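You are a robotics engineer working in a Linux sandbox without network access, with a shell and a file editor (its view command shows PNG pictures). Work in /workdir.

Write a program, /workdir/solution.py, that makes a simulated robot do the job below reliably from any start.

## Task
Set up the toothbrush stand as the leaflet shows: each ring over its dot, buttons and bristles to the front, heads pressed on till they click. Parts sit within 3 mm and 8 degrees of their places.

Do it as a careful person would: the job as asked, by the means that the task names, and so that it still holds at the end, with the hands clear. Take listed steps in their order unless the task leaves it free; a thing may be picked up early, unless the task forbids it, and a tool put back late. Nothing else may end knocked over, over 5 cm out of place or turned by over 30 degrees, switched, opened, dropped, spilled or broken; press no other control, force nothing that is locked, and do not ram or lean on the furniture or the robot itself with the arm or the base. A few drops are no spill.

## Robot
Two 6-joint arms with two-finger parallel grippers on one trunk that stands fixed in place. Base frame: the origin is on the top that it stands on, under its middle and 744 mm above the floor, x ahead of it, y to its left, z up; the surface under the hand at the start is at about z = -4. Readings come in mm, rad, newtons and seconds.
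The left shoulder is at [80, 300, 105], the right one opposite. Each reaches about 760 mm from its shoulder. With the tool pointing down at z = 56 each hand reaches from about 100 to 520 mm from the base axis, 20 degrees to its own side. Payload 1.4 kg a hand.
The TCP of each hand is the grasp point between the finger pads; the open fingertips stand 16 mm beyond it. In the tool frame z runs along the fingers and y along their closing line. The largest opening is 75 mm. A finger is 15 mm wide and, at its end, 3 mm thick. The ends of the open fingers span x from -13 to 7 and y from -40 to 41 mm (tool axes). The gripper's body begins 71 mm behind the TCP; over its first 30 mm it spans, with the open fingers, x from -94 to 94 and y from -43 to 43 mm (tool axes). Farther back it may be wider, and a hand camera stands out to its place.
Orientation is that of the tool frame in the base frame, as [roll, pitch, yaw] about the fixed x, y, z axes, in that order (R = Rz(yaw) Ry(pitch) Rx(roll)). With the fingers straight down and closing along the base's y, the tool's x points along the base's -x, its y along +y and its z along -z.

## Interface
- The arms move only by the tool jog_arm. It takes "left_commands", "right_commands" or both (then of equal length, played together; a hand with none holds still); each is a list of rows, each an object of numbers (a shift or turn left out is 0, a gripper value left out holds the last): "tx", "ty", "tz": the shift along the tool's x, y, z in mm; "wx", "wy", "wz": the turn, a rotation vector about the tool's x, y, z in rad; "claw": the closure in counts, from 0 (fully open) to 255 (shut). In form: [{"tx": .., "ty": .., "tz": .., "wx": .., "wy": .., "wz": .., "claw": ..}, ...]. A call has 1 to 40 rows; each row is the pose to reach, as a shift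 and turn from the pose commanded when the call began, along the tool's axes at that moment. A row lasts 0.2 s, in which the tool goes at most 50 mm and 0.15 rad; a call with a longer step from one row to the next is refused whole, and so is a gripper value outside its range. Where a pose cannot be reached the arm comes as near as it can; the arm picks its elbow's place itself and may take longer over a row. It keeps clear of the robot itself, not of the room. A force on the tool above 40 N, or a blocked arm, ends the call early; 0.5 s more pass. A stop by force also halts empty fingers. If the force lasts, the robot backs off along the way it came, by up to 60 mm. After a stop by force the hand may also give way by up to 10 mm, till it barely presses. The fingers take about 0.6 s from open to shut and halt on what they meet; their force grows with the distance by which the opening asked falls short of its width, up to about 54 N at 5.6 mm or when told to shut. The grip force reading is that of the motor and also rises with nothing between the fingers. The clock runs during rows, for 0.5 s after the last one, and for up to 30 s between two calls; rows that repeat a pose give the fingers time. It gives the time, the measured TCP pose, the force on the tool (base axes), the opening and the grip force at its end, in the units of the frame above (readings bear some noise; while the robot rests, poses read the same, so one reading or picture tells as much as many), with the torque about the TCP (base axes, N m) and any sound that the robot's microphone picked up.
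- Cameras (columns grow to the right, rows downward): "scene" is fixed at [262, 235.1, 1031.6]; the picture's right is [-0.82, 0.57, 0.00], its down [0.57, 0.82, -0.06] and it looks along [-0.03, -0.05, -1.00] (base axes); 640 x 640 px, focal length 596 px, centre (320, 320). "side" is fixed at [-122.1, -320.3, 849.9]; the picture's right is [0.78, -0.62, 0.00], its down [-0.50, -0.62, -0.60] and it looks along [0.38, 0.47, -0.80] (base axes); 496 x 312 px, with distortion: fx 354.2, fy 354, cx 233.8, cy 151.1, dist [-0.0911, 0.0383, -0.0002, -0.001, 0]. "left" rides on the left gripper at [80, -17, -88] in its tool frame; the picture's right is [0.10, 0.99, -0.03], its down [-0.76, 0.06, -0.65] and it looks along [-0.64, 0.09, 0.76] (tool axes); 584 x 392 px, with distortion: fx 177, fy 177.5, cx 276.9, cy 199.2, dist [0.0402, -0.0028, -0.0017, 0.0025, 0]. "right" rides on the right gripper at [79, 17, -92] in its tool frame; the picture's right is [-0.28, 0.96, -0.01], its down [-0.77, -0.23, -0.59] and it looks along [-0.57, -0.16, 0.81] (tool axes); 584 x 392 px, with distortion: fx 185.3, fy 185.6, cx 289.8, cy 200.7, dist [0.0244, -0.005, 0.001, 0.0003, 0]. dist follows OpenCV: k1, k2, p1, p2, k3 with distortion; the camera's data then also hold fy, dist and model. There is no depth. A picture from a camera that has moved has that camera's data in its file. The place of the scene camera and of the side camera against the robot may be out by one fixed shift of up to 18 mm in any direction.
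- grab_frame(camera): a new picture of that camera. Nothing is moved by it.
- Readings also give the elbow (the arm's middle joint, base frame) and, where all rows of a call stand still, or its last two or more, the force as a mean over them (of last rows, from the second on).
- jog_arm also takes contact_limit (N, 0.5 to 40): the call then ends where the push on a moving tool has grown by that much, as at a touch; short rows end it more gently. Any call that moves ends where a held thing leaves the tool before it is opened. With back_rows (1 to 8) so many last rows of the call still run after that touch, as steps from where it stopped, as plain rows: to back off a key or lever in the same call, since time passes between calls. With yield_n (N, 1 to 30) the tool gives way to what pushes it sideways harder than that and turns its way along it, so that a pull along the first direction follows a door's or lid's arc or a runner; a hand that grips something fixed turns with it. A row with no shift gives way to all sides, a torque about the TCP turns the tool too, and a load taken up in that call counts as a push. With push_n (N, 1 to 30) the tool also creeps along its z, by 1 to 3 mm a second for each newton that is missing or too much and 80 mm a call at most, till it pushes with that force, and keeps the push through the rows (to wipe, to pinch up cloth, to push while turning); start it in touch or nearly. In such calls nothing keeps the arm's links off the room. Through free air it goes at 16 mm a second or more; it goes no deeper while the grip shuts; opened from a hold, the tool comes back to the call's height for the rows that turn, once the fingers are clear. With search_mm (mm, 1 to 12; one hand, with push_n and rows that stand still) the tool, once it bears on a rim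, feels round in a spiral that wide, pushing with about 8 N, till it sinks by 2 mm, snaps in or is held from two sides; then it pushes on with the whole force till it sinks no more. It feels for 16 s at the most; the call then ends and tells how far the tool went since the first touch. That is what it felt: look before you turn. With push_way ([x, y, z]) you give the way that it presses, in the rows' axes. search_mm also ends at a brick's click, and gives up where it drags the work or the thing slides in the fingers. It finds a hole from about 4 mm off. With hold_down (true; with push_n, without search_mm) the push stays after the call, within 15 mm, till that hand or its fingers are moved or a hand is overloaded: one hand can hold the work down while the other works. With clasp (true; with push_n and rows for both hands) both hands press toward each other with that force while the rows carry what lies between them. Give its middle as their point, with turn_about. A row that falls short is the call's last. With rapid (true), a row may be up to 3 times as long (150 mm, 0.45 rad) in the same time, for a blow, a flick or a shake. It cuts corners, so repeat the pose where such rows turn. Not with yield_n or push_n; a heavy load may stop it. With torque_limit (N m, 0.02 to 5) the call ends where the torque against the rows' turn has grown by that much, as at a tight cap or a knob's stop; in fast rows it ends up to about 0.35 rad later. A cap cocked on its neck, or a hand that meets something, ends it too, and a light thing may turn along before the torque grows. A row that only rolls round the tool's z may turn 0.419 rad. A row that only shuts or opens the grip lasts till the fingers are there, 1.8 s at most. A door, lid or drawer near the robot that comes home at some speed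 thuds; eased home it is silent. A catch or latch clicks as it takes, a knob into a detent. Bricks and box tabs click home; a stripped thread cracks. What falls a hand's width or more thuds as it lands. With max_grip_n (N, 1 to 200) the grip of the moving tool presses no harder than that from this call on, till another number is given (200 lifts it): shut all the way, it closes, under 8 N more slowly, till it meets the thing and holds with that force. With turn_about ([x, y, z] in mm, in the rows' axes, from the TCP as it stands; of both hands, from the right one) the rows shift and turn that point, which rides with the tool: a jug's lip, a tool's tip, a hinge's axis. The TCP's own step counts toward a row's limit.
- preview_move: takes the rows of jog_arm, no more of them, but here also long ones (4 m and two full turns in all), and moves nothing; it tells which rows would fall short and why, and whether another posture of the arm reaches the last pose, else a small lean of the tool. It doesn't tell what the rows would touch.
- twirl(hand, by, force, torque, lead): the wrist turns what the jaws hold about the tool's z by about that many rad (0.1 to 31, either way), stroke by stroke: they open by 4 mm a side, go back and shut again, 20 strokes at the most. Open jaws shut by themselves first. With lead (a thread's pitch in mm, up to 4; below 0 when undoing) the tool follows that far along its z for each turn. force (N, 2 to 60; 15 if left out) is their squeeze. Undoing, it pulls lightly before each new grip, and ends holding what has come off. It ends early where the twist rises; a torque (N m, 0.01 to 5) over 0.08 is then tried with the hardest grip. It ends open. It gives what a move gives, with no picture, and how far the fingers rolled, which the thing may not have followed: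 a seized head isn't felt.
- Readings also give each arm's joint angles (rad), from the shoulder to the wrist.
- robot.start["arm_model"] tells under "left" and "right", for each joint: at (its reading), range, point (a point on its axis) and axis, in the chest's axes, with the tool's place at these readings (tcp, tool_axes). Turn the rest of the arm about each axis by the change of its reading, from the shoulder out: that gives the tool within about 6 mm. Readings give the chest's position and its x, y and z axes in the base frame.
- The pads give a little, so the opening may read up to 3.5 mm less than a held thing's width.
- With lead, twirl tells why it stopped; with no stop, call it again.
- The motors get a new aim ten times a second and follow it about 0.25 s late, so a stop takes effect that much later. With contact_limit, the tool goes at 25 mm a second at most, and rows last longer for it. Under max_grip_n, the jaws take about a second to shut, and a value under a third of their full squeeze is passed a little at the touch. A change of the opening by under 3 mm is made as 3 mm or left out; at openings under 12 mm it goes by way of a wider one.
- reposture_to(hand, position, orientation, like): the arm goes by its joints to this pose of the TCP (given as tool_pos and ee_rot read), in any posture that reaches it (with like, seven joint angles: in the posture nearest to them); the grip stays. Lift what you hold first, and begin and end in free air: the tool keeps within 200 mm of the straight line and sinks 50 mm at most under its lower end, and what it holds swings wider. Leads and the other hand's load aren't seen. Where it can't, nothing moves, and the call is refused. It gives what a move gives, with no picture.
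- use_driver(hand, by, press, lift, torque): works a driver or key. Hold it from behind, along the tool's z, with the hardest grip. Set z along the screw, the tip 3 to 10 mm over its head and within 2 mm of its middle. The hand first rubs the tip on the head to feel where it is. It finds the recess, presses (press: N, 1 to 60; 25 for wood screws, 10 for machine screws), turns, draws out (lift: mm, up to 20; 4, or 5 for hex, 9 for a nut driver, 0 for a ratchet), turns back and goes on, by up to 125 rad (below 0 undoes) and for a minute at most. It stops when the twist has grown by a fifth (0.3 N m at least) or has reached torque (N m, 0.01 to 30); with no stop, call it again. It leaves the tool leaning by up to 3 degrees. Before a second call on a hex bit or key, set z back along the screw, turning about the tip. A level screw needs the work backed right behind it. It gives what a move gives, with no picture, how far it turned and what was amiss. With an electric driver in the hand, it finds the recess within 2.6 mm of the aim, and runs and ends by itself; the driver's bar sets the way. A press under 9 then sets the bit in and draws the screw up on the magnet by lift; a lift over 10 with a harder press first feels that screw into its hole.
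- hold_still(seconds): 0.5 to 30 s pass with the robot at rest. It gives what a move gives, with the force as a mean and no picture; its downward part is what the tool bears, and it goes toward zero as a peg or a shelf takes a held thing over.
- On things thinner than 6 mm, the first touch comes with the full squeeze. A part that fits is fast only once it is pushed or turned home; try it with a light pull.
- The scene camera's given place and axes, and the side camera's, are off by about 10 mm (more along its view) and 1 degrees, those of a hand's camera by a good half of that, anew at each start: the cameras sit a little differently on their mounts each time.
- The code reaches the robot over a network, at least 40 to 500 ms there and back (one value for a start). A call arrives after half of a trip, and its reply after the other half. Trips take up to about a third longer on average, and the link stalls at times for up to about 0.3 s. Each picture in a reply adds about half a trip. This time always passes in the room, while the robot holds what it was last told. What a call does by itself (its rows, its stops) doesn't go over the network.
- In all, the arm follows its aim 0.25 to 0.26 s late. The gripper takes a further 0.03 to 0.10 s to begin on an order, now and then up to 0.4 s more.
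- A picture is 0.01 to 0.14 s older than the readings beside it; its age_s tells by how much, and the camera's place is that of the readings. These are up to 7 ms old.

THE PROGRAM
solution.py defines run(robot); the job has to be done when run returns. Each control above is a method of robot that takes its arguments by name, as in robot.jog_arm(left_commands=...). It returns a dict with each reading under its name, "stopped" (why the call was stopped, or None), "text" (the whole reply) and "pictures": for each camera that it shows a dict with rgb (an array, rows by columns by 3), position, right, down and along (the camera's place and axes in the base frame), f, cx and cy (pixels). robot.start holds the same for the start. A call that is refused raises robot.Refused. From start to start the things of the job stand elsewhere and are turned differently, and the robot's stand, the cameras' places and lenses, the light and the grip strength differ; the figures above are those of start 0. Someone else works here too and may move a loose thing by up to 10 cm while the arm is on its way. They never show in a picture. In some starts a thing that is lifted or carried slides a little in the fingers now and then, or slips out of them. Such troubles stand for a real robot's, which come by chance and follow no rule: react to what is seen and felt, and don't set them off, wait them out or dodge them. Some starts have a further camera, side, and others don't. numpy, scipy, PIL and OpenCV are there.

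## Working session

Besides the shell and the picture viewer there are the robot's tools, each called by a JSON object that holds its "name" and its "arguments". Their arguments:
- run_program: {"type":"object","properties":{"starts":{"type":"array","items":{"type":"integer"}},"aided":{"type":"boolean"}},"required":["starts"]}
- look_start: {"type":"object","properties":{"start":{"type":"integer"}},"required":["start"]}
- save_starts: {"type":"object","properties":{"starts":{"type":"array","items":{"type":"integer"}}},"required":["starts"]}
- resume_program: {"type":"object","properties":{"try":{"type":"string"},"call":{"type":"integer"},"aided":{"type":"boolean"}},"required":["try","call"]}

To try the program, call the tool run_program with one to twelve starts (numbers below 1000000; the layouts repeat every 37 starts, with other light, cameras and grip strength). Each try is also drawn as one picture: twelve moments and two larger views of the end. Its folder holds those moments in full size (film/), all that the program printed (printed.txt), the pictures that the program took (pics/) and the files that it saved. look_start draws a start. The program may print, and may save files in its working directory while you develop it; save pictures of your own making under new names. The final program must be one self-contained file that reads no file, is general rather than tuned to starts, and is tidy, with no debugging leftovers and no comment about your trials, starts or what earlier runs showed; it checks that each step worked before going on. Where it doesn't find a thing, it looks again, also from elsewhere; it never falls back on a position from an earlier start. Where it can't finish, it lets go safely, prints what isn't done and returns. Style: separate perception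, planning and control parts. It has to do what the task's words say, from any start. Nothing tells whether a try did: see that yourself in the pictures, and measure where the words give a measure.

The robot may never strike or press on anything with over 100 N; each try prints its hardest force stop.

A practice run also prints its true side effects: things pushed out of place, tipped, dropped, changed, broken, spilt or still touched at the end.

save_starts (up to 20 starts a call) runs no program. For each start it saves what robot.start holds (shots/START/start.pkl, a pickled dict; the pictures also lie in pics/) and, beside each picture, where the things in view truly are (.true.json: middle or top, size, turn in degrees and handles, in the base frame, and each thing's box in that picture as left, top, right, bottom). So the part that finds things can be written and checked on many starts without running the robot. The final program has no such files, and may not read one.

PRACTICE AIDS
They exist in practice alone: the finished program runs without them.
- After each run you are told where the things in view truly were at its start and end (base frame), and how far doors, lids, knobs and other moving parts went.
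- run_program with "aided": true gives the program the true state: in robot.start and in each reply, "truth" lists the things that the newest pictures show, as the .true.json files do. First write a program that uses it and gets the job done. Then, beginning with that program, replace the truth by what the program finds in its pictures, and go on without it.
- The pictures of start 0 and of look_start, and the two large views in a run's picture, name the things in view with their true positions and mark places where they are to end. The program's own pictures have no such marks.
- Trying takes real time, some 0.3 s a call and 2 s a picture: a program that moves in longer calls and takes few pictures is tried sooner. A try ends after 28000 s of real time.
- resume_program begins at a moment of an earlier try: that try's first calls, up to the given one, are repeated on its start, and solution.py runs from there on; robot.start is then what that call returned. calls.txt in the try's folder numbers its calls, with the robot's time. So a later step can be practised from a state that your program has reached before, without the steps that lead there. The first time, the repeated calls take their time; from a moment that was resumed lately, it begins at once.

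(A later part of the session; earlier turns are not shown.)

```bash
cd /workdir && cat dev/harness.py dev/stub.py dev/ed.py dev/trace.py dev/t42.py dev/t33.py dev/common.py; sed -n 1,136p dev/lib.py
```

```text
"dev: records a try (replies + snapshots), compares with the truth, and can replay the first calls of an earlier try"
import os; os.environ.setdefault('OMP_NUM_THREADS','1'); os.environ.setdefault('OPENBLAS_NUM_THREADS','1')
import sys,time,traceback,resource; sys.path.insert(0,'/workdir/dev')
import lib; from lib import *
cv2.setNumThreads(1)
def stream(f):
    f=open(f,'rb')
    while True:
        try: yield pickle.load(f)
        except (EOFError,pickle.UnpicklingError): return
class Done(BaseException): pass
class Rec:
    def __init__(s,robot,old=None,upto=0,out='.'):
        s.r=robot; s.old=stream(f'/workdir/runs/{old}/calls.pkl') if old else None; s.upto=upto; s.n=0; s.f=open(out+'/calls.pkl','wb'); s.log=open(out+'/log.txt','w',buffering=1); s.snap=open(out+'/snaps.pkl','wb')
        s.start=next(s.old) if old else dict(robot.start); pickle.dump(s.start,s.f); s.Refused=robot.Refused if robot else type('Refused',(Exception,),{}); s.truth=s.start.get('truth',[]); s.all={}; lib.debug=s.debug
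        lib.print=lambda *a:(print(f'[{s.n}]',*a),s.debug('PRINT',*map(str,a)))
    def __getattr__(s,name):
        def call(**k):
            if s.n<s.upto:
                try: n,k0,r=next(s.old)
                except StopIteration: raise Done()
                if n!=name or not same(k,k0): s.debug('DIVERGED',n,name); print('DIVERGED at',s.n,n,name); raise Done()
            elif s.r is None: raise Done()
            else: r=dict(getattr(s.r,name)(**k))
            s.n+=1; pickle.dump((name,k,r),s.f); s.f.flush(); s.truth=r.get('truth') or []
            if s.n<90:
                for t in s.truth: s.all[t['name'],tuple(t['centre'])]=t
            if r.get('heard') or r.get('stopped'): s.debug('HEARD',str(r.get('heard')),str(r.get('stopped')))
            return r
        return call
    def debug(s,*a):
        V=[x for x in a if isinstance(x,list) and x and isinstance(x[0],View)]; S=[x for x in a if isinstance(x,Scene)]; P=[x for x in a if isinstance(x,Part)]
        T=list(s.all.values()) if a[0]=='survey' else s.truth
        if V and S:
            lean=lambda p:replace(p,shape=None); site=copy.copy(S[0].site); site.shape=None
            pickle.dump(dict(label=a[0],n=s.n,views=[{k:(np.packbits(x) if k=='blocked' else x) for k,x in v.__dict__.items() if k not in('levels','tints')} for v in V[0]],site=site,palette=S[0].palette,parts=[lean(p) for p in S[0].parts],
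                clutter=S[0].clutter if a[0]=='survey' else None,part=lean(P[0]) if P else None,index=next((i for i,p in enumerate(S[0].parts) if P and p is P[0]),None),truth=T),s.snap); s.snap.flush()
        s.log.write(f'{s.n} '+' '.join(('\n    ' if len(P)>3 else '')+versus(x,T) if isinstance(x,Part) else '%.2f'%x if isinstance(x,(float,np.floating)) else str(x) for x in a if not isinstance(x,Scene) and not any(x is v for v in V))+'\n')
def same(a,b):
    if isinstance(a,dict): return a.keys()==b.keys() and all(same(a[k],b[k]) for k in a)
    if isinstance(a,list): return len(a)==len(b) and all(same(x,y) for x,y in zip(a,b))
    return abs(a-b)<.02 if isinstance(a,float) else a==b
def nearest(p,T):
    c=[t for t in T if t['name'].endswith(p.kind.name)]
    return min(c,key=lambda t:norm(p.middle-t['centre'])) if c else None
def versus(p,T):
    t=nearest(p,T); o='%s %s y%.0f t%.0f s%.2f'%(p,p.middle.round().astype(int),np.degrees(heading(p.pose[:3,0])),np.degrees(np.arccos(np.clip(p.pose[2,2],-1,1))),p.score)
    if t: o+=' {d%s'%(p.middle-t['centre']).round(1)+(' dy%.0f'%np.degrees(wrap(heading(p.pose[:3,0])-np.radians(t['yaw']-90))) if p.kind.keyed else '')+' t%s}'%t['tilt']
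    return o
def snaps(run,labels=None):
    for e in stream(f'/workdir/runs/{run}/snaps.pkl'):
        if labels and not e['label'].startswith(labels): continue
        V=[]
        for d in e['views']:
            v=View.__new__(View); v.__dict__.update(d); v.blocked=np.unpackbits(v.blocked)[:v.rgb.size//3].reshape(v.rgb.shape[:2])>0; e['palette'].balance(v); V.append(v)
        site=e['site']; site.shape=stand_shape(site.scale); S=Scene(site,e['palette']); S.parts=e['parts']; S.clutter=e['clutter']
        for p in S.parts+[e['part']]*(e['part'] is not None): p.shape=part_shape(p.kind,site.scale)
        yield e['label'],e['n'],V,S,(S.parts[e['index']] if e['index'] is not None else e['part']),e['truth']
def go(robot,old=None,upto=0,out='.'):
    R=Rec(robot,old,upto,out); t0=time.time()
    try: lib.run(R)
    except Done: pass
    except Exception: print(''.join(traceback.format_exc().splitlines(True)[-7:])); R.log.write(traceback.format_exc())
    print('calls',R.n,'cpu %.0f real %.0f mem %d'%(time.process_time(),time.time()-t0,resource.getrusage(0).ru_maxrss//1024))
if __name__=='__main__':
    os.makedirs('/tmp/replay',exist_ok=True); go(None,sys.argv[1],int(sys.argv[2]) if len(sys.argv)>2 else 10**6,'/tmp/replay')
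import sys; sys.path.insert(0,'/workdir/dev')
import harness
def run(robot): harness.go(robot)
def sub(p,*pairs):
    p=p if p[0]=='/' else __import__('glob').glob('/workdir/src/'+p+'*')[0]; s=open(p).read()
    for a,b in zip(pairs[::2],pairs[1::2]):
        assert s.count(a)>=1,(p,a); s=s.replace(a,b)
    open(p,'w').write(s)
def block(p,a,b,new):
    "replaces from the text a up to (not including) the text b"
    p=__import__('glob').glob('/workdir/src/'+p+'*')[0]; s=open(p).read(); i=s.index(a); j=s.index(b,i+1) if b else len(s); open(p,'w').write(s[:i]+new+s[j:])
"prints when things moved (aided runs): trace.py run [first last]"
from harness import *
it=stream(f'/workdir/runs/{sys.argv[1]}/calls.pkl'); s=next(it); known=[]; a,b=(map(int,sys.argv[2:4]) if len(sys.argv)>2 else (0,0)); last=s
for i,(n,k,r) in enumerate(it,1):
    if 'left_tool_pos' in r: last=r
    h='left' if 'left_commands' in k or 'left' in k.values() else 'right'; tcp=np.array(last[h+'_tool_pos']); out=''; T=[t for t in r.get('truth') or [] if 'yaw' in t]; free=list(known); new=[]
    for t in T:
        m=[o for o in free if o['name']==t['name'] and norm(np.subtract(o['centre'],t['centre']))<(0.5 if a<=i<=b else 2.5) and abs(wrap(np.radians(o['yaw']-t['yaw'])))<.1]
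        if m: free.remove(m[0])
        else: new.append(t)
    for t in new:
        m=[o for o in free if o['name']==t['name']]; cnt=sum(o['name']==t['name'] for o in known)
        if not m or (i<80 and cnt<{'handle':3,'head':3,'cover':3,'cup':2,'ring':1,'stand':1}.get(t['name'].split()[-1],9)): known.append(dict(t)); continue
        o=min(m,key=lambda o:norm(np.subtract(o['centre'],t['centre'])))
        if a<=i<=b or norm(tcp-t['centre'])>45: out+=f" | {t['name'].split()[-1]} {np.int_(o['centre'])}->{np.int_(t['centre'])} y{o['yaw']:.0f}->{t['yaw']:.0f} t{t['tilt']}"
        o.update(t)
    if out or a<=i<=b: print(i,n[:4],h[0],len(k.get(h+'_commands',[])),last['t'],tcp.round(1),last[h+'_wrist_force'],last[h+'_gripper_width'],out,r.get('heard') or '',r.get('stopped') or '')
from harness import *
def moves(run):
    it=stream(f'/workdir/runs/{run}/calls.pkl'); s=next(it); K={h:Kinematics(s,h) for h in HANDS}; C={h:rd(s,h) for h in HANDS}; Q={h:K[h].solve(C[h]) for h in HANDS}
    for i,(n,k,r) in enumerate(it,1):
        if n=='grab_frame': continue
        h='left' if 'left_commands' in k or 'left' in k.values() else 'right'; rows=k.get(h+'_commands',[]); c0=K[h].solve(C[h]); path=None
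        if n=='reposture_to': C[h]=make_pose(Rotation.from_euler('xyz',k['orientation']).as_matrix(),k['position'])
        elif rows:
            P=np.array([C[h]@make_pose(rot_exp([w['wx'],w['wy'],w['wz']]),[w['tx'],w['ty'],w['tz']]) for w in rows]); path=K[h].solve(P); C[h]=P[-1]
        q=K[h].solve(rd(r,h)); c=K[h].solve(C[h]); yield i,h,K[h],Q[h],q,c0,c,path,r; Q[h]=q
if __name__=='__main__':
    f=lambda x:'['+' '.join('%5.0f'%(1e3*v) for v in x)+']'
    for i,h,K,q0,q,c0,c,path,r in moves(sys.argv[1]):
        ex=[k+': '+str(v)[:90] for k,v in r.items() if ' ' in k and not any(w in k for w in('joint angles','chest','allow','mean'))]
        if eval(sys.argv[2]): print(i,h[0],'dc',f(c-c0),'dq',f(q-q0),'pull',f(c-q),K.gravity(q)[1:5].round(1),ex or '')
import lib; from lib import *
import time
lib.debug=lambda *a:None
for r in SURV[int(sys.argv[1])::2]:
    t0=time.time(); V,cal,sh,S,T=pscene(r); TP=tparts(T)
    print(r[-2:],rot_log(S.levelling(V)[:3,:3])*100,S.site.pose[:3,3].round(),[(str(p),p.pose[:3,2]) for p in S.parts if p.pose[2,2]<.9],end='')
    t0=time.time(); G=Terrain(S); o=''
    free=list(S.parts)
    for pl in leaflet_places(S.site,S.parts):
        best=[]
        for p in [p for p in free if p.kind is pl.kind and p.colour==pl.colour]:
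            TT=G.with_things(S.others(p)); x=plan_transfer({h:Reach(cal[h],sh[h],TT,open_width(p)) for h in HANDS},p,pl.seat(S.site),(LIFT,HOLDS[p.kind].plunge+HOVER),p.kind.keyed); best.append((x.cost,x,p))
        c,x,p=min(best,key=lambda a:a[0]); sp=heading((invert(pl.seat(S.site))@x.goal)[:3,0]); o+=' |%s %s%.1f l%.1f'%(p.kind.name[:2],x.hand[0].upper(),c,np.arctan2(-x.grip[2,0],-x.grip[2,2]))+(' s%.1f'%sp if p.kind.keyed and abs(sp)>.01 else '')
        free.remove(p); p.pose=pl.seat(S.site); pl.part=p
    print(o,'%.0fs'%(time.time()-t0),flush=True)
import json,pickle,glob,os,numpy as np
def starts(): return sorted(int(os.path.basename(p)) for p in glob.glob('/workdir/shots/*') if os.path.exists(p+'/start.pkl'))
def load(i): return pickle.load(open(f'/workdir/shots/{i}/start.pkl','rb'))
def truth(i):
    out={}
    for f in glob.glob(f'/workdir/shots/{i}/pics/*.true.json'):
        for t in json.load(open(f))['things']:
            out[(t['name'],tuple(t['centre']))]=t
    return list(out.values())
import cv2
from PIL import Image
def montage(ims,cols,path,scale=1,labels=None):
    ims=[np.ascontiguousarray(i) for i in ims]
    if scale!=1: ims=[cv2.resize(i,None,fx=scale,fy=scale,interpolation=cv2.INTER_CUBIC if scale>1 else cv2.INTER_AREA) for i in ims]
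    h=max(i.shape[0] for i in ims); w=max(i.shape[1] for i in ims); rows=-(-len(ims)//cols)
    W=np.zeros((rows*h,cols*w,3),np.uint8)
    for k,i in enumerate(ims):
        W[(k//cols)*h:(k//cols)*h+i.shape[0],(k%cols)*w:(k%cols)*w+i.shape[1]]=i
        if labels is not None: cv2.putText(W,str(labels[k]),((k%cols)*w+3,(k//cols)*h+14),0,0.5,(0,255,0),1)
    Image.fromarray(W).save('/workdir/pics/'+path)
def runpics(run): return [e for e in pickle.load(open(f'/workdir/runs/{run}/log.pkl','rb')) if e['kind']=='pic']
"dev: loads all src parts into one namespace"
import glob,sys,os
sys.path.insert(0,'/workdir/dev')
from common import *
np.set_printoptions(precision=2,suppress=True,linewidth=170)
def debug(*a,**k): print(*a)
for _f in sorted(glob.glob('/workdir/src/*.py')): exec(compile(open(_f).read(),_f,'exec'))
View.colours=lambda self,p:self.sample(self.rgb.astype(np.float32),p); View.doubt=.6
def rd(r,h): return make_pose(Rotation.from_euler('xyz',r[h+'_ee_rot']).as_matrix(),r[h+'_tool_pos'])
def oldviews(run):
    s=load(int(run.split('start')[1])); cal={}
    for h in HANDS: cal[h]=ArmCalibration(Kinematics(s,h),invert(rd(s,h))@View(h,s['pictures'][h]).pose)
    V=[]
    for e in runpics(run):
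        if e['cam'] not in HANDS: continue
        v=View(e['cam'],e['pic']); k=cal[v.name].kinematics; q=k.solve(v.pose@invert(cal[v.name].stated_mount))
        v.posture=Posture(q,k.solve(e['cmd'])-q); v.width=e['state'][v.name+'_gripper_width']; V.append(v)
    for h in HANDS:
        m=np.percentile([v.rgb.mean(2) for v in V if v.name==h],60,axis=0)<85
        for v in V:
            if v.name==h: v.blocked=m
    return V,cal
from scipy.optimize import least_squares
def calviews(run):
    V,cal=oldviews(run); P,vals,X=pickle.load(open(f'/workdir/dev/cal_{run}.pkl','rb'))
    for v,p in zip(V,P): v.pose=p; v.blocked=ndimage.binary_dilation(v.blocked,iterations=4)
    for h in HANDS: cal[h].values=vals[h]
    return V,cal,X
def dimfit(model,x0,views,reaches=(6,4,3,2,1.5,1.5,1.2),sig=None):
    "model(dict,view)->points,tangents,visible"
    names=list(x0); x=np.array([x0[n] for n in names],float); xs=x.copy(); sg=np.array([(sig or {}).get(n,30) for n in names])
    for reach in reaches:
        ob=[]
        for v in views:
            p,t,vis=model(dict(zip(names,x)),v); e,a,w=find_edges(v,p,t,reach); ob.append((v,e,a,np.sqrt(w*vis)))
        f=lambda x:np.concatenate([(((v.project(model(dict(zip(names,x)),v)[0])-e)*a).sum(1)*w)[w>0] for v,e,a,w in ob]+[np.repeat((x-xs)/sg/10,100)])
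        r=least_squares(f,x,loss='cauchy',f_scale=reach/4,max_nfev=10); x=r.x
    print('med',np.median(abs(r.fun[:-100*len(x)])),len(r.fun)-100*len(x),{n:round(float(a),2) for n,a in zip(names,x)})
    return dict(zip(names,x))
def overlay(v,pts,size=500,pad=8,extra=()):
    u=v.project(pts); ok=((u>0)&(u<v.size)).all(1); u0=u[ok] if ok.any() else np.array([[0,0],v.size])
    c=(u0.min(0)+u0.max(0))/2; h=(u0.max(0)-u0.min(0)).max()/2+pad; s=size/(2*h)*(-1 if v.name in HANDS else 1)
    M=np.array([[s,0,size/2-s*c[0]],[0,s,size/2-s*c[1]]]); im=cv2.warpAffine(v.rgb,M,(size,size),flags=cv2.INTER_CUBIC)
    for uu,col in [(u,(0,255,0))]+[(v.project(e),(255,0,0)) for e in extra]:
        for p in uu*s+M[:,2]: cv2.circle(im,(int(p[0]*8),int(p[1]*8)),7,col,-1,cv2.LINE_AA,3)
    return im
def sideview(v,base,w,z0,z1,res=0.25,grid=10,axis=UP):
    base=np.array(base,float); t=unit(np.cross(base-v.eye,axis)); x,z=np.meshgrid(np.arange(-w,w,res),np.arange(z1,z0,-res))
    im=np.clip(v.colours(v.project(base+x[...,None]*t+z[...,None]*axis)),0,255).astype(np.uint8)
    for zz in np.arange(np.ceil(z0/grid)*grid,z1,grid):
        r=min(int(round((z1-zz)/res)),len(im)-1); im[r,::4]=(0,255,0); cv2.putText(im,str(int(zz)),(0,r),0,0.35,(0,255,0),1)
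    for xx in np.arange(np.ceil(-w/grid)*grid,w,grid): im[::4,int(round((xx+w)/res))]=(0,255,0)
    return im
def tool_rot(az,pitch,roll=0.): return rot_z(az)@rot_y(np.pi-pitch)@rot_z(roll)
def tpose(A,p,pitch,daz=0,roll=0,az=None):
    p=np.array(p,float); return make_pose(tool_rot(heading(p-A.kinematics.base)+daz if az is None else az,pitch,roll),p)
def jgo(A,T,**k):
    q=A.calibration.joints_for(T); assert A.kinematics.slack(q)>0.02,(q,T[:3,3]); A.follow([q],**k)
def devarms(robot,run):
    vals=pickle.load(open(f'/workdir/dev/cal_{run}.pkl','rb'))[1]; AA=[Arm(robot,h) for h in HANDS]
    for A in AA:
        A.calibration.values=vals[A.hand]; p=A.tool[:3,3]
        jgo(A,tpose(A,p+[-5,0,60],0.3),dwell=0); jgo(A,tpose(A,p+[-40,0,140],0.6)); A.anchor()
    return AA
def tr(A,name,near):
    c=[t for t in A.reading['truth'] if t['name'].endswith(name)]
    t=min(c,key=lambda t:norm(np.array(t['centre'])-near)); return t
def trs(A,name,near):
    try: t=tr(A,name,near); return f"{name} {t['centre']} yaw {t['yaw']} tilt {t['tilt']} z {t['foot_top_z']}"
    except Exception: return name+' ?'
def extra(A): return {k:v for k,v in A.reading.items() if not k.startswith(('left_','right_','chest','left joints','right joints')) and k not in('text','t','truth','pictures','stopped')}
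class Wrap:
    def __init__(s,robot,start): s._r=robot; s.start=start
    def __getattr__(s,k): return getattr(s._r,k)
def resumearms(robot,run):
    vals=pickle.load(open(f'/workdir/dev/cal_{run}.pkl','rb'))[1]; W=Wrap(robot,load(int(run.split('start')[1]))); AA=[Arm(W,h) for h in HANDS]
    for A in AA: A.calibration.values=vals[A.hand]; A.rest(); A.anchor()
    return AA
def drawhulls(im,v,pieces,col,s=2):
    for hull,P in pieces:
        p=apply(P,hull.rim); p=p[unapply(v.pose,p)[:,2]>8]
        if len(p)>2: cv2.polylines(im,[cv2.convexHull(((v.project(p)+.5)*s).astype(np.int32))],True,col,1)
def loadsurvey(run):
    s,out=pickle.load(open(f'/workdir/runs/{run}/survey.pkl','rb')); cal={};sh={};V=[];F=[];tru={}
    for h in HANDS: cal[h]=ArmCalibration(Kinematics(s,h),invert(rd(s,h))@View(h,s['pictures'][h]).pose); sh[h]=ArmShape(cal[h].kinematics,cal[h].stated_mount)
    for e in out:
        v=View(e['name'],e['pic']); v.truth=e['truth']
        if v.name not in HANDS: F.append(v); continue
        c=cal[v.name]; o=HANDS[1-HANDS.index(v.name)]; q=c.kinematics.solve(v.pose@invert(c.stated_mount)); v.posture=Posture(q,e['command']-q); v.opening=e['opening']; v.other=e['other']
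        pcs=sh[v.name].whole(q,c.kinematics.pose(q),e['opening']); qo=e['other'][0]
        v.blocked=ndimage.binary_dilation(v.outline_mask([apply(P,h.rim) for h,P in pcs[:7]+pcs[10:]+sh[o].whole(qo,cal[o].kinematics.pose(qo),e['other'][2])]),iterations=12); V.append(v)
    return s,V,F,cal,sh
SURV=['011_start3','011_start13']+[f'012_start{i}' for i in (1,2,4,5,9,12,19,20,21,23,24,30)]
def survey(run):
    s,V,F,cal,sh=loadsurvey(run); f=f'/workdir/dev/cache/{run}.pkl'
    if not os.path.exists(f):
        X=calibrate_arms(V,cal); pickle.dump(([v.pose for v in V],{h:cal[h].values for h in HANDS},X),open(f,'wb'))
    P,vals,X=pickle.load(open(f,'rb'))
    for h in HANDS: cal[h].values=vals[h]
    for v,p in zip(V,P):
        v.pose=p; v.doubt=.25; c=cal[v.name]; o=HANDS[1-HANDS.index(v.name)]; v.tool=p@invert(c.mount); pcs=sh[v.name].whole(c.true_joints(v.posture),v.tool,v.opening); qo=cal[o].true_joints(Posture(v.other[0],np.zeros(6)))
        v.blocked=ndimage.binary_dilation(v.outline_mask([apply(P,h.rim) for h,P in pcs[:7]+pcs[10:]+sh[o].whole(qo,cal[o].tool_at(qo),v.other[2])]),iterations=2)
    T={}
    for v in V+F:
        for t in v.truth: T[(t['name'],round(t['centre'][0]/8),round(t['centre'][1]/8))]=t
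    return s,V,F,cal,X,list(T.values())

KN={'handle':HANDLE,'ring':RING,'head':HEAD,'cover':COVER,'cup':CUP}
def tparts(T):
    out=[]
    for t in T:
        k=KN.get(t['name'].split()[-1])
        if k and not any(o[1]['name']==t['name'] and norm(np.array(o[1]['centre'])-t['centre'])<10 for o in out): out.append((k,t))
    return out
def nearviews(V,p,n=8):
    return sorted([v for v in V if v.shows(v.project(p),8) and unapply(v.pose,p)[2]>30],key=lambda v:v.pixel_size(p))[:n]
def showfit(shape,P,v,size=300,pad=8):
    return overlay(v,apply(P,shape.outline(unapply(P,v.eye))[0]),size,pad)
def psurvey(run):
    s,V,F,cal,X,T=survey(run); sh={h:ArmShape(cal[h].kinematics,cal[h].mount) for h in HANDS}; pal=Palette(V,sh)
    for v in V: pal.balance(v)
    return V,cal,sh,pal,X,T
def untint(t): 
    g=t[...,2]*10; return np.clip(np.exp(np.stack([g+t[...,0],g,g+t[...,1]],-1))*190,0,255).astype(np.uint8)
def pscene(run):
    V,cal,sh,pal,X,T=psurvey(run); site=find_stand(V,pal); find_board(V,pal,site); S=Scene(site,pal); f=f'/workdir/dev/cache/{run}_parts.pkl'
    if not os.path.exists(f):
        D=S.discover(V)
        for d in D:
            if S.is_new(d): print('doubt',d,d.middle,d.score); S.parts.append(d)
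        pickle.dump([(p.kind.name,p.colour,p.pose,p.score) for p in S.parts],open(f,'wb'))
    S.parts=[Part(KN[n],c,part_shape(KN[n],site.scale),P,sc) for n,c,P,sc in pickle.load(open(f,'rb'))]; S.map_clutter(V,X)
    return V,cal,sh,S,T

def _kind(n): return KN[n]
Kind.__reduce__=lambda s:(_kind,(s.name,))
```

View /workdir/start0/pics/000_scene.png

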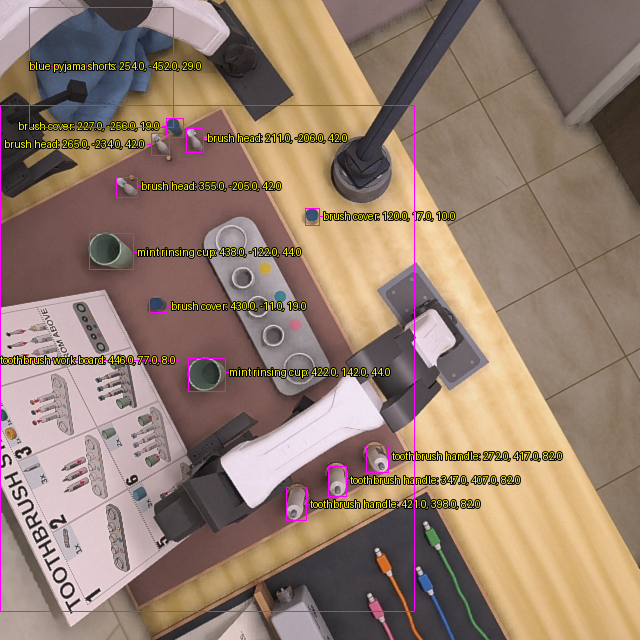

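```bash
cd /workdir && ls runs/018_start1 runs/018_start1/film; cut -c1-200 runs/018_start2/log.txt | grep -v "   press" | head -170
```

```text
runs/018_start1:
calls.pkl
calls.txt
film
film.png
log.txt
pics
printed.txt
snaps.pkl
solution.py

runs/018_start1/film:
00_0s.png
01_26s.png
02_45s.png
03_71s.png
04_96s.png
05_118s.png
06_177s.png
07_214s.png
08_279s.png
09_347s.png
10_414s.png
11_512s.png
66 calibration 816 4470 0.24 [0.65 0.34 0.41 0.54 0.72 0.53]
72 calibration 920 5179 0.24 [0.68 0.34 0.4  0.55 0.74 0.54]
72 survey 
    teal ring [289 309   5] y0 t0 s0.94 {d[-1.1 -0.2  1.3] t0} 
    blue cover [ 369 -123   14] y0 t0 s0.89 {d[-0.2 -0.4  0.6] t0} 
    pink ring [341 267   6] y0 t0 s0.88 {d[-0.5 -0.   1.7] t0} 
    yellow ring [456 255   5] y0 t0 s0.85 {d[-0.1 -0.2  1.3] t0} 
    blue cover [ 328 -155   13] y0 t0 s0.86 {d[-0.1 -0.5  0.4] t0} 
    mint cup [430 -50  39] y0 t0 s0.77 {d[-0.9  0.3  2.4] t0} 
    white handle [456 346  74] y18 t0 s0.79 {d[-0.1  0.   0.5] dy-29 t0} 
    white handle [315 372  74] y52 t0 s0.77 {d[-0.2 -0.5  1.3] dy-50 t0} 
    mint cup [498 136  38] y0 t0 s0.75 {d[-0.3 -0.3  1.1] t0} 
    white head [ 355 -256   36] y162 t0 s0.73 {d[0.7 0.2 1.5] dy-1 t0} 
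    white head [ 287 -208   37] y143 t0 s0.72 {d[ 0.8 -0.6  2. ] dy0 t0} 
    blue cover [137 -93   5] y0 t0 s0.71 {d[-0.8 -0.2  0.4] t0} 
    white handle [385 359  74] y141 t0 s0.73 {d[-0.7 -0.3  1.5] dy-1 t0} 
    white head [ 210 -203   36] y119 t0 s0.59 {d[ 0.4 -1.6  1.3] dy-5 t0}
77 study white handle [385 359  74] y141 t0 s0.73 {d[-0.7 -0.3  1.5] dy-1 t0}
77 studied white handle [385 359  74] y142 t0 s0.70 {d[-0.5 -0.3  1.1] dy-0 t0}
77 plan white handle (right) left 0.75
80 standoff white handle [385 359  74] y142 t0 s0.70 {d[-0.5 -0.3  1.1] dy-0 t0}
88 at grip white handle [385 359  74] y142 t0 s0.70 {d[-0.5 -0.3  1.1] dy-0 t0} 1.67 [ 0.5 -0.3 -0.3]
89 gripped 22.70 26.05 [ 0.3 -0.1  2.8]
91 lifted white handle [385 360  97] y142 t1 s0.70 {d[-0.6 -0.4  1. ] dy-0 t1} 22.70 [-0.1  0.1 -2.2]
93 hover white handle [302  13 122] y169 t0 s0.70 {d[-0.3 -1.6  0.7] dy-1 t1} 22.70 [ 0.7 -0.6  0.3]
99 entry 0.83
102 down 0.9 white handle [305  13  92] y170 t0 s0.70 {d[-0.2 -1.2  1.3] dy-0 t1} 22.70 [0.5 0.1 0.3]
105 released white handle [305  13  92] y170 t0 s0.70 {d[-0.2 -0.2  1.3] dy-0 t0}
109 inspect white handle [305  13  92] y170 t0 s0.70 {d[-0.2 -0.2  1.3] dy-0 t0}
109 inspected white handle [305  12  92] y171 t0 s0.67 {d[ 0.  -0.6  1.3] dy1 t0}
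109 error [-0.77  0.83  0.29] 0.96
113 study white handle [315 372  74] y52 t0 s0.77 {d[-0.2 -0.5  1.3] dy-50 t0}
113 studied white handle [315 372  74] y102 t0 s0.72 {d[-0.1 -0.5  0.9] dy0 t0}
113 plan white handle (middle) left 1.13
116 standoff white handle [315 372  74] y102 t0 s0.72 {d[-0.1 -0.5  0.9] dy0 t0}
120 at grip white handle [315 372  74] y102 t0 s0.72 {d[-0.1 -0.5  0.9] dy0 t0} 0.95 [1.8 0.7 1.5]
121 gripped 22.70 26.05 [ 0.8 -0.1 -0.3]
123 lifted white handle [316 373  97] y102 t0 s0.72 {d[-0.3  0.6  0.4] dy0 t0} 22.70 [ 0.5  0.4 -1.3]
125 hover white handle [314  67 124] y170 t0 s0.72 {d[-0.8 -0.5 -0.1] dy-0 t0} 22.70 [-0.8  1.5 -1.5]
128 entry 0.75
131 down 0.8 white handle [314  65  91] y170 t0 s0.72 {d[-0.9 -0.5  0. ] dy-0 t0} 22.70 [ 2.2 -1.5  0.6]
134 released white handle [314  65  91] y170 t0 s0.72 {d[ 0.1 -0.5  0. ] dy-0 t0}
138 inspect white handle [314  65  91] y170 t0 s0.72 {d[ 0.1 -0.5  0. ] dy-0 t0}
138 inspected white handle [315  66  91] y170 t0 s0.62 {d[ 1.2 -0.3  0.5] dy-0 t0}
138 error [-1.28  0.04 -0.47] 0.26
142 study white handle [456 346  74] y18 t0 s0.79 {d[-0.1  0.   0.5] dy-29 t0}
142 studied white handle [456 346  73] y47 t0 s0.76 {d[0.4 0.2 0.2] dy0 t0}
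142 plan white handle (left) left 1.43
146 standoff white handle [456 346  73] y47 t0 s0.76 {d[0.4 0.2 0.2] dy0 t0}
150 at grip white handle [456 346  73] y47 t0 s0.76 {d[0.4 0.2 0.2] dy0 t0} 0.54 [-0.8 -1.  -0.7]
151 gripped 22.40 26.05 [-2.6 -0.5  0.1]
153 lifted white handle [457 346  99] y47 t0 s0.76 {d[-0.9 -0.2 -0.8] dy0 t0} 22.40 [-2.3 -0.6 -1.7]
155 hover white handle [324 118 121] y170 t0 s0.76 {d[0.3 0.4 0.4] dy-0 t1} 22.40 [ 0.8  0.4 -1.1]
159 entry 1.00
162 down 0.9 white handle [324 119  93] y170 t0 s0.76 {d[ 0.3 -0.5  0.9] dy-0 t0} 22.20 [ 1.8 -0.3 -0.2]
165 released white handle [324 119  93] y170 t0 s0.76 {d[ 0.3 -0.5  1.9] dy-0 t0}
169 inspect white handle [324 119  93] y170 t0 s0.76 {d[ 0.3 -0.5  1.9] dy-0 t0}
169 inspected white handle [325 118  92] y170 t0 s0.64 {d[ 1.2 -0.7  0.8] dy-0 t0}
169 error [-1.63  0.14 -0.13] -0.06
173 study yellow ring [456 255   5] y0 t0 s0.85 {d[-0.1 -0.2  1.3] t0}
173 studied yellow ring [456 255   6] y0 t0 s0.87 {d[-0.2 -0.2  1.5] t0}
173 plan yellow ring (right) left 2.65
177 standoff yellow ring [456 255   6] y0 t0 s0.87 {d[-0.2 -0.2  1.5] t0}
182 at grip yellow ring [456 255   6] y0 t0 s0.87 {d[-0.2 -0.2  1.5] t0} 0.69 [ 0.  -0.2  0.8]
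183 gripped 19.40 19.92 [ 1.2  0.5 -0.1]
185 lifted yellow ring [456 255  27] y-0 t0 s0.87 {d[-0.  -0.4  1.1] t0} 19.40 [-0.2  0.5 -0.7]
187 hover yellow ring [303  12 180] y-40 t0 s0.87 {d[-0.3  0.   2.5] t1} 19.40 [-0.2  0.3  0.3]
189 entry 0.78
193 down 0.6 yellow ring [305  12 143] y-40 t0 s0.87 {d[ 0.3 -0.3  2.3] t1} 19.40 [ 0.8 -2.   1.7]
196 released yellow ring [305  12 143] y-40 t0 s0.87 {d[ 0.3 -1.3  2.3] t0}
200 inspect yellow ring [305  12 143] y-40 t0 s0.87 {d[ 0.3 -1.3  2.3] t0}
200 inspected yellow ring [305  13 142] y-40 t0 s0.90 {d[ 0.3 -0.3  1.2] t0}
200 error [-0.35 -0.48 -0.59] 149.98
204 study teal ring [289 309   5] y0 t0 s0.94 {d[-1.1 -0.2  1.3] t0}
204 studied teal ring [289 309   5] y0 t0 s0.92 {d[-1.2 -0.2  1.4] t0}
204 plan teal ring (middle) left 2.45
207 standoff teal ring [289 309   5] y0 t0 s0.92 {d[-1.2 -0.2  1.4] t0}
210 at grip teal ring [289 309   5] y0 t0 s0.92 {d[-1.2 -0.2  1.4] t0} 0.57 [-1.2  0.4 -0.4]
211 gripped 19.40 19.92 [-0.5  0.5 -0.5]
213 lifted teal ring [290 309  32] y0 t1 s0.92 {d[0.  0.3 1. ] t0} 19.40 [ 0.2 -0.6 -1.2]
215 hover teal ring [313  64 180] y-93 t0 s0.92 {d[-0.7 -0.   1.3] t1} 19.40 [-1.   1.1 -1.7]
218 entry 0.83
221 down 1.0 teal ring [316  66 142] y-93 t0 s0.92 {d[0.3 0.6 0.9] t1} 19.40 [2.2 0.  2. ]
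224 released teal ring [316  66 142] y-93 t0 s0.92 {d[ 1.3 -0.4  0.9] t0}
228 inspect teal ring [316  66 142] y-93 t0 s0.92 {d[ 1.3 -0.4  0.9] t0}
228 inspected teal ring [315  66 142] y-93 t0 s0.92 {d[0.2 0.1 1.1] t0}
228 error [ 0.06 -0.46  0.09] 97.68
232 study pink ring [341 267   6] y0 t0 s0.88 {d[-55.5  45.    1.7] t0}
232 studied pink ring [340 267   6] y0 t0 s0.66 {d[-55.6  45.1   1.6] t0}
232 plan pink ring (left) left 2.37
235 standoff pink ring [340 267   6] y0 t0 s0.66 {d[-55.6  45.1   1.6] t0}
239 at grip pink ring [340 267   6] y0 t0 s0.66 {d[-55.6  45.1   1.6] t0} 0.96 [1.3 0.  0.3]
240 gripped 0.00 19.92 [ 1.2 -0.9  0.2]
242 PRINT pink ring (left): the fingers missed the pink ring
243 trouble the fingers missed the pink ring
247 study pink ring [340 267   6] y0 t0 s0.66 {d[-55.6  45.1   1.6] t0}
247 studied pink ring [340 267   6] y0 t0 s0.46 {d[-55.6  45.1   1.6] t0}
247 plan pink ring (left) left 2.37
250 standoff pink ring [340 267   6] y0 t0 s0.46 {d[-55.6  45.1   1.6] t0}
253 at grip pink ring [340 267   6] y0 t0 s0.46 {d[-55.6  45.1   1.6] t0} 0.23 [-0.4 -0.1  1.3]
254 gripped 0.00 19.92 [0.3 0.9 2.7]
256 PRINT pink ring (left): the fingers missed the pink ring
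257 trouble the fingers missed the pink ring
261 study white head [ 287 -208   37] y143 t0 s0.72 {d[ 0.8 -0.6  2. ] dy0 t0}
261 studied white head [ 287 -208   37] y142 t0 s0.55 {d[ 0.8 -0.6  1.7] dy-1 t0}
261 plan white head (middle) left 3.18
264 standoff white head [ 287 -208   37] y142 t0 s0.55 {d[ 0.8 -0.6  1.7] dy-1 t0}
269 at grip white head [ 287 -208   37] y142 t0 s0.55 {d[ 0.8 -0.6  1.7] dy-1 t0} 0.53 [-0.6 -0.2 -0.6]
270 gripped 12.80 14.17 [-1.2  1.3  1.1]
272 lifted white head [ 287 -207   55] y142 t1 s0.55 {d[ 1.4 -1.   2.4] dy-1 t1} 12.80 [-0.5  0.8 -1.2]
274 hover white head [316  66 212] y170 t0 s0.55 {d[0.9 0.5 2. ] dy-1 t1} 12.80 [ 0.5 -2.4  0.5]
277 entry 0.51
280 down 0.6 white head [315  66 192] y170 t0 s0.55 {d[0.2 0.2 1.5] dy-1 t0} 12.80 [ 0.5 -0.7  0.8]
287 HEARD snap None
293 pressed white head [315  66 181] y170 t0 s0.55 {d[ 0.8 -0.5  1.5] dy-1 t1} 12.80 [-1.2  2.2  1.7]
296 released white head [315  66 181] y170 t0 s0.55 {d[ 1.8 -0.5  1.5] dy-1 t1}
300 inspect white head [315  66 181] y170 t0 s0.55 {d[ 1.8 -0.5  1.5] dy-1 t1}
300 inspected white head [315  66 180] y171 t1 s0.73 {d[ 2.1 -0.2  0.4] dy0 t1}
300 error [-0.19  0.12 -1.24] 1.73
304 study white head [ 355 -256   36] y162 t0 s0.73 {d[0.7 0.2 1.5] dy-1 t0}
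304 studied white head [ 355 -256   36] y165 t0 s0.67 {d[1.2 0.1 1.1] dy2 t0}
304 plan white head (right) left 6.60
307 standoff white head [ 355 -256   36] y165 t0 s0.67 {d[1.2 0.1 1.1] dy2 t0}
312 at grip white head [ 355 -256   36] y165 t0 s0.67 {d[1.2 0.1 1.1] dy2 t0} 0.63 [0.2 1.2 0. ]
313 gripped 12.80 14.17 [-0.8  1.4  1.7]
315 lifted white head [ 356 -255   52] y166 t1 s0.67 {d[3.1 0.3 2.2] dy3 t1} 12.80 [ 0.3  0.  -1.4]
317 hover white head [306  11 213] y-160 t1 s0.67 {d[1.9 0.1 2.5] dy3 t1} 12.80 [-0.1 -2.2  1.2]
321 entry 1.16
326 down 1.2 white head [306  12 192] y-160 t0 s0.67 {d[1.6 1.  2.3] dy3 t1} 12.80 [ 0.7 -2.3  0.8]
329 released white head [306  12 192] y-160 t0 s0.67 {d[1.6 0.  2.3] dy3 t1}
333 inspect white head [306  12 192] y-160 t0 s0.67 {d[1.6 0.  2.3] dy3 t1}
333 inspected white head [306  13 193] y-163 t1 s0.76 {d[1.7 1.3 2.5] dy-0 t1}
333 error [-0.59 -0.83 10.16] 27.04
333 plan white head (right) left 1.71
336 standoff white head [306  13 193] y-163 t1 s0.76 {d[1.7 1.3 2.5] dy-0 t1}
340 at grip white head [306  13 193] y-163 t1 s0.76 {d[1.7 1.3 2.5] dy-0 t1} 0.22 [ 0.8 -0.7  1.3]
341 gripped 12.50 14.17 [ 1.5 -0.1  0. ]
343 lifted white head [306  13 195] y-163 t1 s0.76 {d[1.1 1.3 2.4] dy-1 t2} 12.50 [-1.2  1.3 -0.4]
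348 down 3.2 white head [306  10 194] y170 t1 s0.76 {d[1.6 0.8 3. ] dy-1 t1} 12.50 [1.2 0.1 4.3]
375 pressed white head [304  10 194] y170 t1 s0.76 {d[1.4 0.6 3.4] dy-1 t2} 12.50 [-0.1  0.3  2.8]
378 released white head [304  10 194] y170 t1 s0.76 {d[3.4 3.6 5.4] dy-1 t10}
382 inspect white head [304  10 194] y170 t1 s0.76 {d[3.4 3.6 5.4] dy-1 t10}
382 inspected white head [304   9 195] y-173 t1 s0.33 {d[3.3 2.9 5.6] dy16 t10}
382 error [ 0.11  3.74 12.27] 17.04
386 study blue cover [137 -93   5] y0 t0 s0.71 {d[-0.8 -0.2  0.4] t0}
386 studied blue cover [137 -93   5] y0 t0 s0.60 {d[-0.8 -0.1  0.1] t0}
386 plan blue cover (middle) left 1.40
389 standoff blue cover [137 -93   5] y0 t0 s0.60 {d[-0.8 -0.1  0.1] t0}
393 at grip blue cover [137 -93   5] y0 t0 s0.60 {d[-0.8 -0.1  0.1] t0} 0.87 [0.9 0.2 0.4]
394 gripped 22.20 22.22 [ 0. -1.  0.]
396 lifted blue cover [138 -92  28] y0 t0 s0.60 {d[ 1.6 -0.2  0.2] t0} 22.20 [-0.3 -0.1 -1.4]
397 HEARD None stopped in row 7 (left hand): the held thing left the tool; the commanded pose is now the measured one
398 PRINT blue cover (middle): the left arm was stopped: stopped in row 7 (left hand): the held thing left the tool; the commanded pose is now the measured one
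399 trouble the left arm was stopped: stopped in row 7 (left hand): the held thing left the tool; the commanded pose is now the measured one
403 study blue cover [ 328 -155   13] y0 t0 s0.86 {d[-0.1  0.5  0.4] t0}
403 studied blue cover [ 328 -156   13] y0 t0 s0.74 {d[-0.   0.4  0.1] t0}
403 plan blue cover (middle) left 2.20
406 standoff blue cover [ 328 -156   13] y0 t0 s0.74 {d[-0.   0.4  0.1] t0}
411 at grip blue cover [ 328 -156   13] y0 t0 s0.74 {d[-0.   0.4  0.1] t0} 0.58 [-1.1 -0.7  0.5]
412 gripped 22.00 22.22 [-0.5  0.6  0.8]
414 lifted blue cover [ 327 -155   33] y0 t1 s0.74 {d[-0.6 -0.   0.5] t1} 22.00 [ 0.3  0.2 -1.2]
416 hover blue cover [313  65 241] y12 t0 s0.74 {d[-0.3  0.4  0.3] t0} 22.20 [-0.1 -0.4  0.2]
419 entry 0.34
422 down 0.8 blue cover [313  65 207] y12 t0 s0.74 {d[-0.7 -0.2  0.8] t0} 22.20 [ 1.4 -1.4  1.5]
425 released blue cover [313  65 207] y12 t0 s0.74 {d[ 0.3 -1.2  1.8] t0}
429 inspect blue cover [313  65 207] y12 t0 s0.74 {d[ 0.3 -1.2  1.8] t0}
429 inspected blue cover [314  65 206] y12 t0 s0.70 {d[ 0.9 -0.6  1.1] t0}
429 error [ 0.02  0.42 -0.47] -157.60
433 study blue cover [ 369 -123   14] y0 t0 s0.89 {d[-0.2 -0.4  0.6] t0}
433 studied blue cover [ 369 -123   13] y0 t0 s0.86 {d[-0.2 -0.4  0.4] t0}
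```

```bash
cd /workdir && for s in 2 4 5; do echo == $s; grep -v "   press" runs/018_start$s/log.txt | grep -v "^  \|^Trace" | tail -12 | cut -c1-170; done; echo; cd dev; python3 trace.py 018_start2 394 399; python3 trace.py 018_start2 341 349;  python3 trace.py 018_start4 181 186
```

```text
== 2
429 error [ 0.02  0.42 -0.47] -157.60
433 study blue cover [ 369 -123   14] y0 t0 s0.89 {d[-0.2 -0.4  0.6] t0}
433 studied blue cover [ 369 -123   13] y0 t0 s0.86 {d[-0.2 -0.4  0.4] t0}
433 plan blue cover (right) left 2.31
436 standoff blue cover [ 369 -123   13] y0 t0 s0.86 {d[-0.2 -0.4  0.4] t0}
439 at grip blue cover [ 369 -123   13] y0 t0 s0.86 {d[-0.2 -0.4  0.4] t0} 0.86 [-0.7  1.   0. ]
440 gripped 22.00 22.22 [-0.9  1.1 -0.7]
442 lifted blue cover [ 368 -121   31] y-0 t1 s0.86 {d[ 0.2 -0.1  0.8] t1} 22.00 [-0.1 -0.6 -0.8]
444 hover blue cover [304  12 241] y-85 t0 s0.86 {d[1.1 0.9 0.6] t1} 22.00 [-0.2 -0.8  1.7]
449 entry 1.16
454 down 5.1 blue cover [305   8 205] y-86 t1 s0.86 {d[ 0.6  5.5 -5.6] t77} 22.00 [ 0.3 -0.6  3.3]
SystemError: jam
== 4
186 trouble none found
190 study teal ring [265 245  13] y0 t0 s0.84 {d[-0.6  1.   0.9] t0}
190 studied teal ring [265 245  13] y0 t0 s0.80 {d[-0.7  1.   0.9] t0}
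190 plan teal ring (middle) left 2.74
193 standoff teal ring [265 245  13] y0 t0 s0.80 {d[-0.7  1.   0.9] t0}
200 at grip teal ring [265 245  13] y0 t0 s0.80 {d[-0.7  1.   0.9] t0} 1.26 [-1.6 -0.2  2.3]
201 gripped 18.50 19.26 [-0.5  0.1  3.9]
203 lifted teal ring [265 245  38] y-0 t0 s0.80 {d[-0.5  0.9  0.9] t0} 18.50 [ 0.2 -0.7 -0.7]
206 hover teal ring [278  48 182] y88 t1 s0.80 {d[-0.3  0.1 -0.3] t0} 18.50 [-0.1 -0.2  0.6]
208 entry 0.65
213 down 23.0 teal ring [292  44 169] y89 t6 s0.80 {d[-1.5 -0.  -2.4] t3} 18.50 [0.1 0.2 8.9]
SystemError: jam
== 5
357 trouble no grip
361 study blue cover [ 318 -149   19] y0 t0 s0.89 {d[-1.   0.2  1.9] t0}
361 studied blue cover [ 318 -149   19] y0 t0 s0.87 {d[-1.1  0.1  2.1] t0}
361 plan blue cover (left) left 2.34
364 standoff blue cover [ 318 -149   19] y0 t0 s0.87 {d[-1.1  0.1  2.1] t0}
368 at grip blue cover [ 318 -149   19] y0 t0 s0.87 {d[-1.1  0.1  2.1] t0} 0.74 [ 0.2 -0.8 -0.3]
369 gripped 22.30 22.37 [ 0.3 -0.9  0.3]
371 lifted blue cover [ 318 -145   35] y0 t1 s0.87 {d[-0.4  1.6  2.2] t1} 22.30 [-0.8 -0.1 -1.2]
373 hover blue cover [335 159 249] y80 t0 s0.87 {d[-3.9  1.3  1.7] t1} 22.30 [ 0.9 -1.   1.3]
378 entry 0.97
383 down 27.5 blue cover [354 149 239] y80 t7 s0.87 {d[-4.5  1.8  1.6] t7} 22.30 [0.  0.2 8.2]
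SystemError: jam

231 jog_ l 37 549.7 [357.4 284.6 109.9] [0.8, 0.2, -0.3] 33.4  | ring [341 267   4]->[396 222   4] y-19->-22 t0  
394 jog_ l 3 891.4 [142.6 -80.2  14.7] [0.0, -1.0, 0.0] 22.2  | cover [138 -93   5]->[137 -93   5] y-30->-30 t0 | handle [305  14  91]->[306  13  91] y-100->-100 t0 | ring [316  65 141]->[315  66 141] y-82->-82 t0 | cover [ 328 -155   13]->[ 328 -156   13] y-136->-136 t0 | handle [324 119  92]->[324 119  91] y-100->-100 t0 | ring [305  11 141]->[306  13 141] y123->123 t0 | head [313  67 180]->[313  66 180] y-99->-99 t0  
395 jog_ l 7 893.8 [144.1 -79.4  38.2] [-0.3, -0.1, -1.4] 22.2  | cover [137 -93   5]->[136 -92  28] y-30->-30 t0  
396 grab l 0 893.8 [144.1 -79.4  38.2] [-0.3, -0.1, -1.4] 22.2   
397 jog_ l 32 897.3 [211.4 -93.2 180. ] [0.4, -0.7, -0.4] 0.0  | cover [136 -92  28]->[ 176 -135   11] y-30->4 t89  stopped in row 7 (left hand): the held thing left the tool; the commanded pose is now the measured one
398 repo l 0 898.5 [211.  -93.4 179.7] [0.0, 0.1, 0.1] 0.0   
399 grab l 0 898.5 [211.  -93.4 179.7] [0.0, 0.1, 0.1] 0.0   
448 jog_ l 4 1028.7 [306.   21.1 244.7] [0.1, 0.1, 1.3] 22.0  | ring [306  13 141]->[308  16 141] y123->123 t2 | head [301   6 189]->[304   7 188] y-99->-98 t15  
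449 jog_ l 4 1030.6 [305.9  22.  243.2] [0.1, -1.0, 1.8] 22.0  | handle [306  13  91]->[308  17  91] y-100->-100 t4 | ring [308  16 141]->[309  20 141] y123->123 t4 | head [304   7 188]->[304  11 187] y-98->-97 t20  
451 jog_ l 12 1035.9 [311.4  12.5 239.7] [0.4, -0.6, 5.1] 22.0  | handle [308  17  91]->[310  13  91] y-100->-100 t4 | ring [309  20 141]->[313  13 141] y123->123 t4 | head [304  11 187]->[309   1 186] y-97->-98 t23  
452 jog_ l 8 1038.5 [309.4   9.5 237.6] [-1.4, -0.1, 6.5] 22.0  | head [309   1 186]->[308  -2 186] y-98->-97 t24  
453 jog_ l 9 1041.4 [306.8  18.6 213. ] [0.3, -0.6, 3.3] 22.0  | ring [313  13 141]->[311   8 141] y123->123 t3  
231 jog_ l 37 549.7 [357.4 284.6 109.9] [0.8, 0.2, -0.3] 33.4  | ring [341 267   4]->[396 222   4] y-19->-22 t0  
341 jog_ l 3 791.8 [305.4  20.7 181.5] [1.5, -0.1, 0.0] 12.5  | handle [305  14  91]->[305  13  91] y-100->-100 t0 | ring [316  65 141]->[315  66 141] y-82->-82 t0 | handle [324 119  92]->[324 119  91] y-100->-100 t0 | ring [305  11 141]->[305  13 141] y123->123 t0 | head [313  67 180]->[313  66 180] y-99->-99 t0 | head [304  12 190]->[305  12 190] y-73->-72 t2  
342 jog_ l 4 793.7 [305.9  21.2 184.5] [-1.2, 1.3, -0.4] 12.5  | head [305  12 190]->[305  12 193] y-72->-72 t2  
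343 grab l 0 793.7 [305.9  21.2 184.5] [-1.2, 1.3, -0.4] 12.5   
344 jog_ l 21 799.5 [305.9  20.9 185.7] [-1.4, 0.8, -2.0] 12.5  | head [305  12 193]->[302  11 193] y-72->-99 t1  
345 jog_ l 6 801.8 [307.7  19.2 183.5] [0.4, -0.1, 2.2] 12.5  | handle [305  13  91]->[306  12  91] y-100->-100 t1 | ring [305  13 141]->[307  11 141] y123->123 t1 | head [302  11 193]->[304   9 192] y-99->-99 t1  
346 jog_ l 5 803.7 [307.4  19.4 183.4] [-0.1, -0.7, 4.1] 12.5  | ring [307  11 141]->[306  11 141] y123->123 t1  
347 jog_ l 4 805.5 [307.5  19.7 183.4] [1.2, 0.1, 4.3] 12.5  | ring [306  11 141]->[307  11 141] y123->123 t1 | head [304   9 192]->[304   9 191] y-99->-99 t1  
348 grab l 0 805.5 [307.5  19.7 183.4] [1.2, 0.1, 4.3] 12.5   
349 jog_ l 2 807.5 [306.1  21.7 183.5] [-0.6, 0.2, 2.7] 12.5  | handle [306  12  91]->[305  13  91] y-100->-100 t0 | ring [307  11 141]->[305  13 141] y123->123 t0 | head [304   9 191]->[302  11 191] y-99->-99 t1  
397 jog_ l 32 897.3 [211.4 -93.2 180. ] [0.4, -0.7, -0.4] 0.0  | cover [136 -92  28]->[ 176 -135   11] y-30->4 t89  stopped in row 7 (left hand): the held thing left the tool; the commanded pose is now the measured one
448 jog_ l 4 1028.7 [306.   21.1 244.7] [0.1, 0.1, 1.3] 22.0  | handle [305  13  91]->[307  15  91] y-100->-100 t2 | ring [305  13 141]->[308  16 141] y123->123 t2 | head [301   6 189]->[304   7 188] y-99->-98 t15  
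449 jog_ l 4 1030.6 [305.9  22.  243.2] [0.1, -1.0, 1.8] 22.0  | ring [308  16 141]->[309  20 141] y123->123 t4 | head [304   7 188]->[304  11 187] y-98->-97 t20  
451 jog_ l 12 1035.9 [311.4  12.5 239.7] [0.4, -0.6, 5.1] 22.0  | handle [307  15  91]->[310  13  91] y-100->-100 t4 | ring [309  20 141]->[313  13 141] y123->123 t4 | head [304  11 187]->[309   1 186] y-97->-98 t23  
452 jog_ l 8 1038.5 [309.4   9.5 237.6] [-1.4, -0.1, 6.5] 22.0  | head [309   1 186]->[308  -2 186] y-98->-97 t24  
453 jog_ l 9 1041.4 [306.8  18.6 213. ] [0.3, -0.6, 3.3] 22.0  | ring [313  13 141]->[311   8 141] y123->123 t3  
181 jog_ l 8 396.1 [414.2 234.1  51.7] [0.2, 0.7, -1.2] 19.0  | handle [275  52  97]->[275  52  96] y-99->-99 t0 | handle [282 103  96]->[283 103  96] y-99->-100 t0 | ring [416 235  12]->[416 235  36] y-95->-95 t0  
182 grab l 0 396.1 [414.2 234.1  51.7] [0.2, 0.7, -1.2] 19.0   
183 jog_ l 24 399.7 [385.1 102.3 262.3] [0.8, -0.6, -1.1] 0.0  | ring [416 235  36]->[421 124  12] y-95->-52 t0 thud stopped in row 12 (left hand): the held thing left the tool; the commanded pose is now the measured one
184 repo l 0 400.6 [385.6 102.7 261.9] [-0.9, 0.0, 1.0] 0.0   
185 grab l 0 400.6 [385.6 102.7 261.9] [-0.9, 0.0, 1.0] 0.0   
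186 grab l 0 400.6 [385.6 102.7 261.9] [-0.9, 0.0, 1.0] 0.0   
210 jog_ l 11 462.1 [284.5  34.8 188.4] [0.1, -0.3, 6.2] 18.5  | handle [275  52  96]->[281  50  96] y-99->-100 t5  
```

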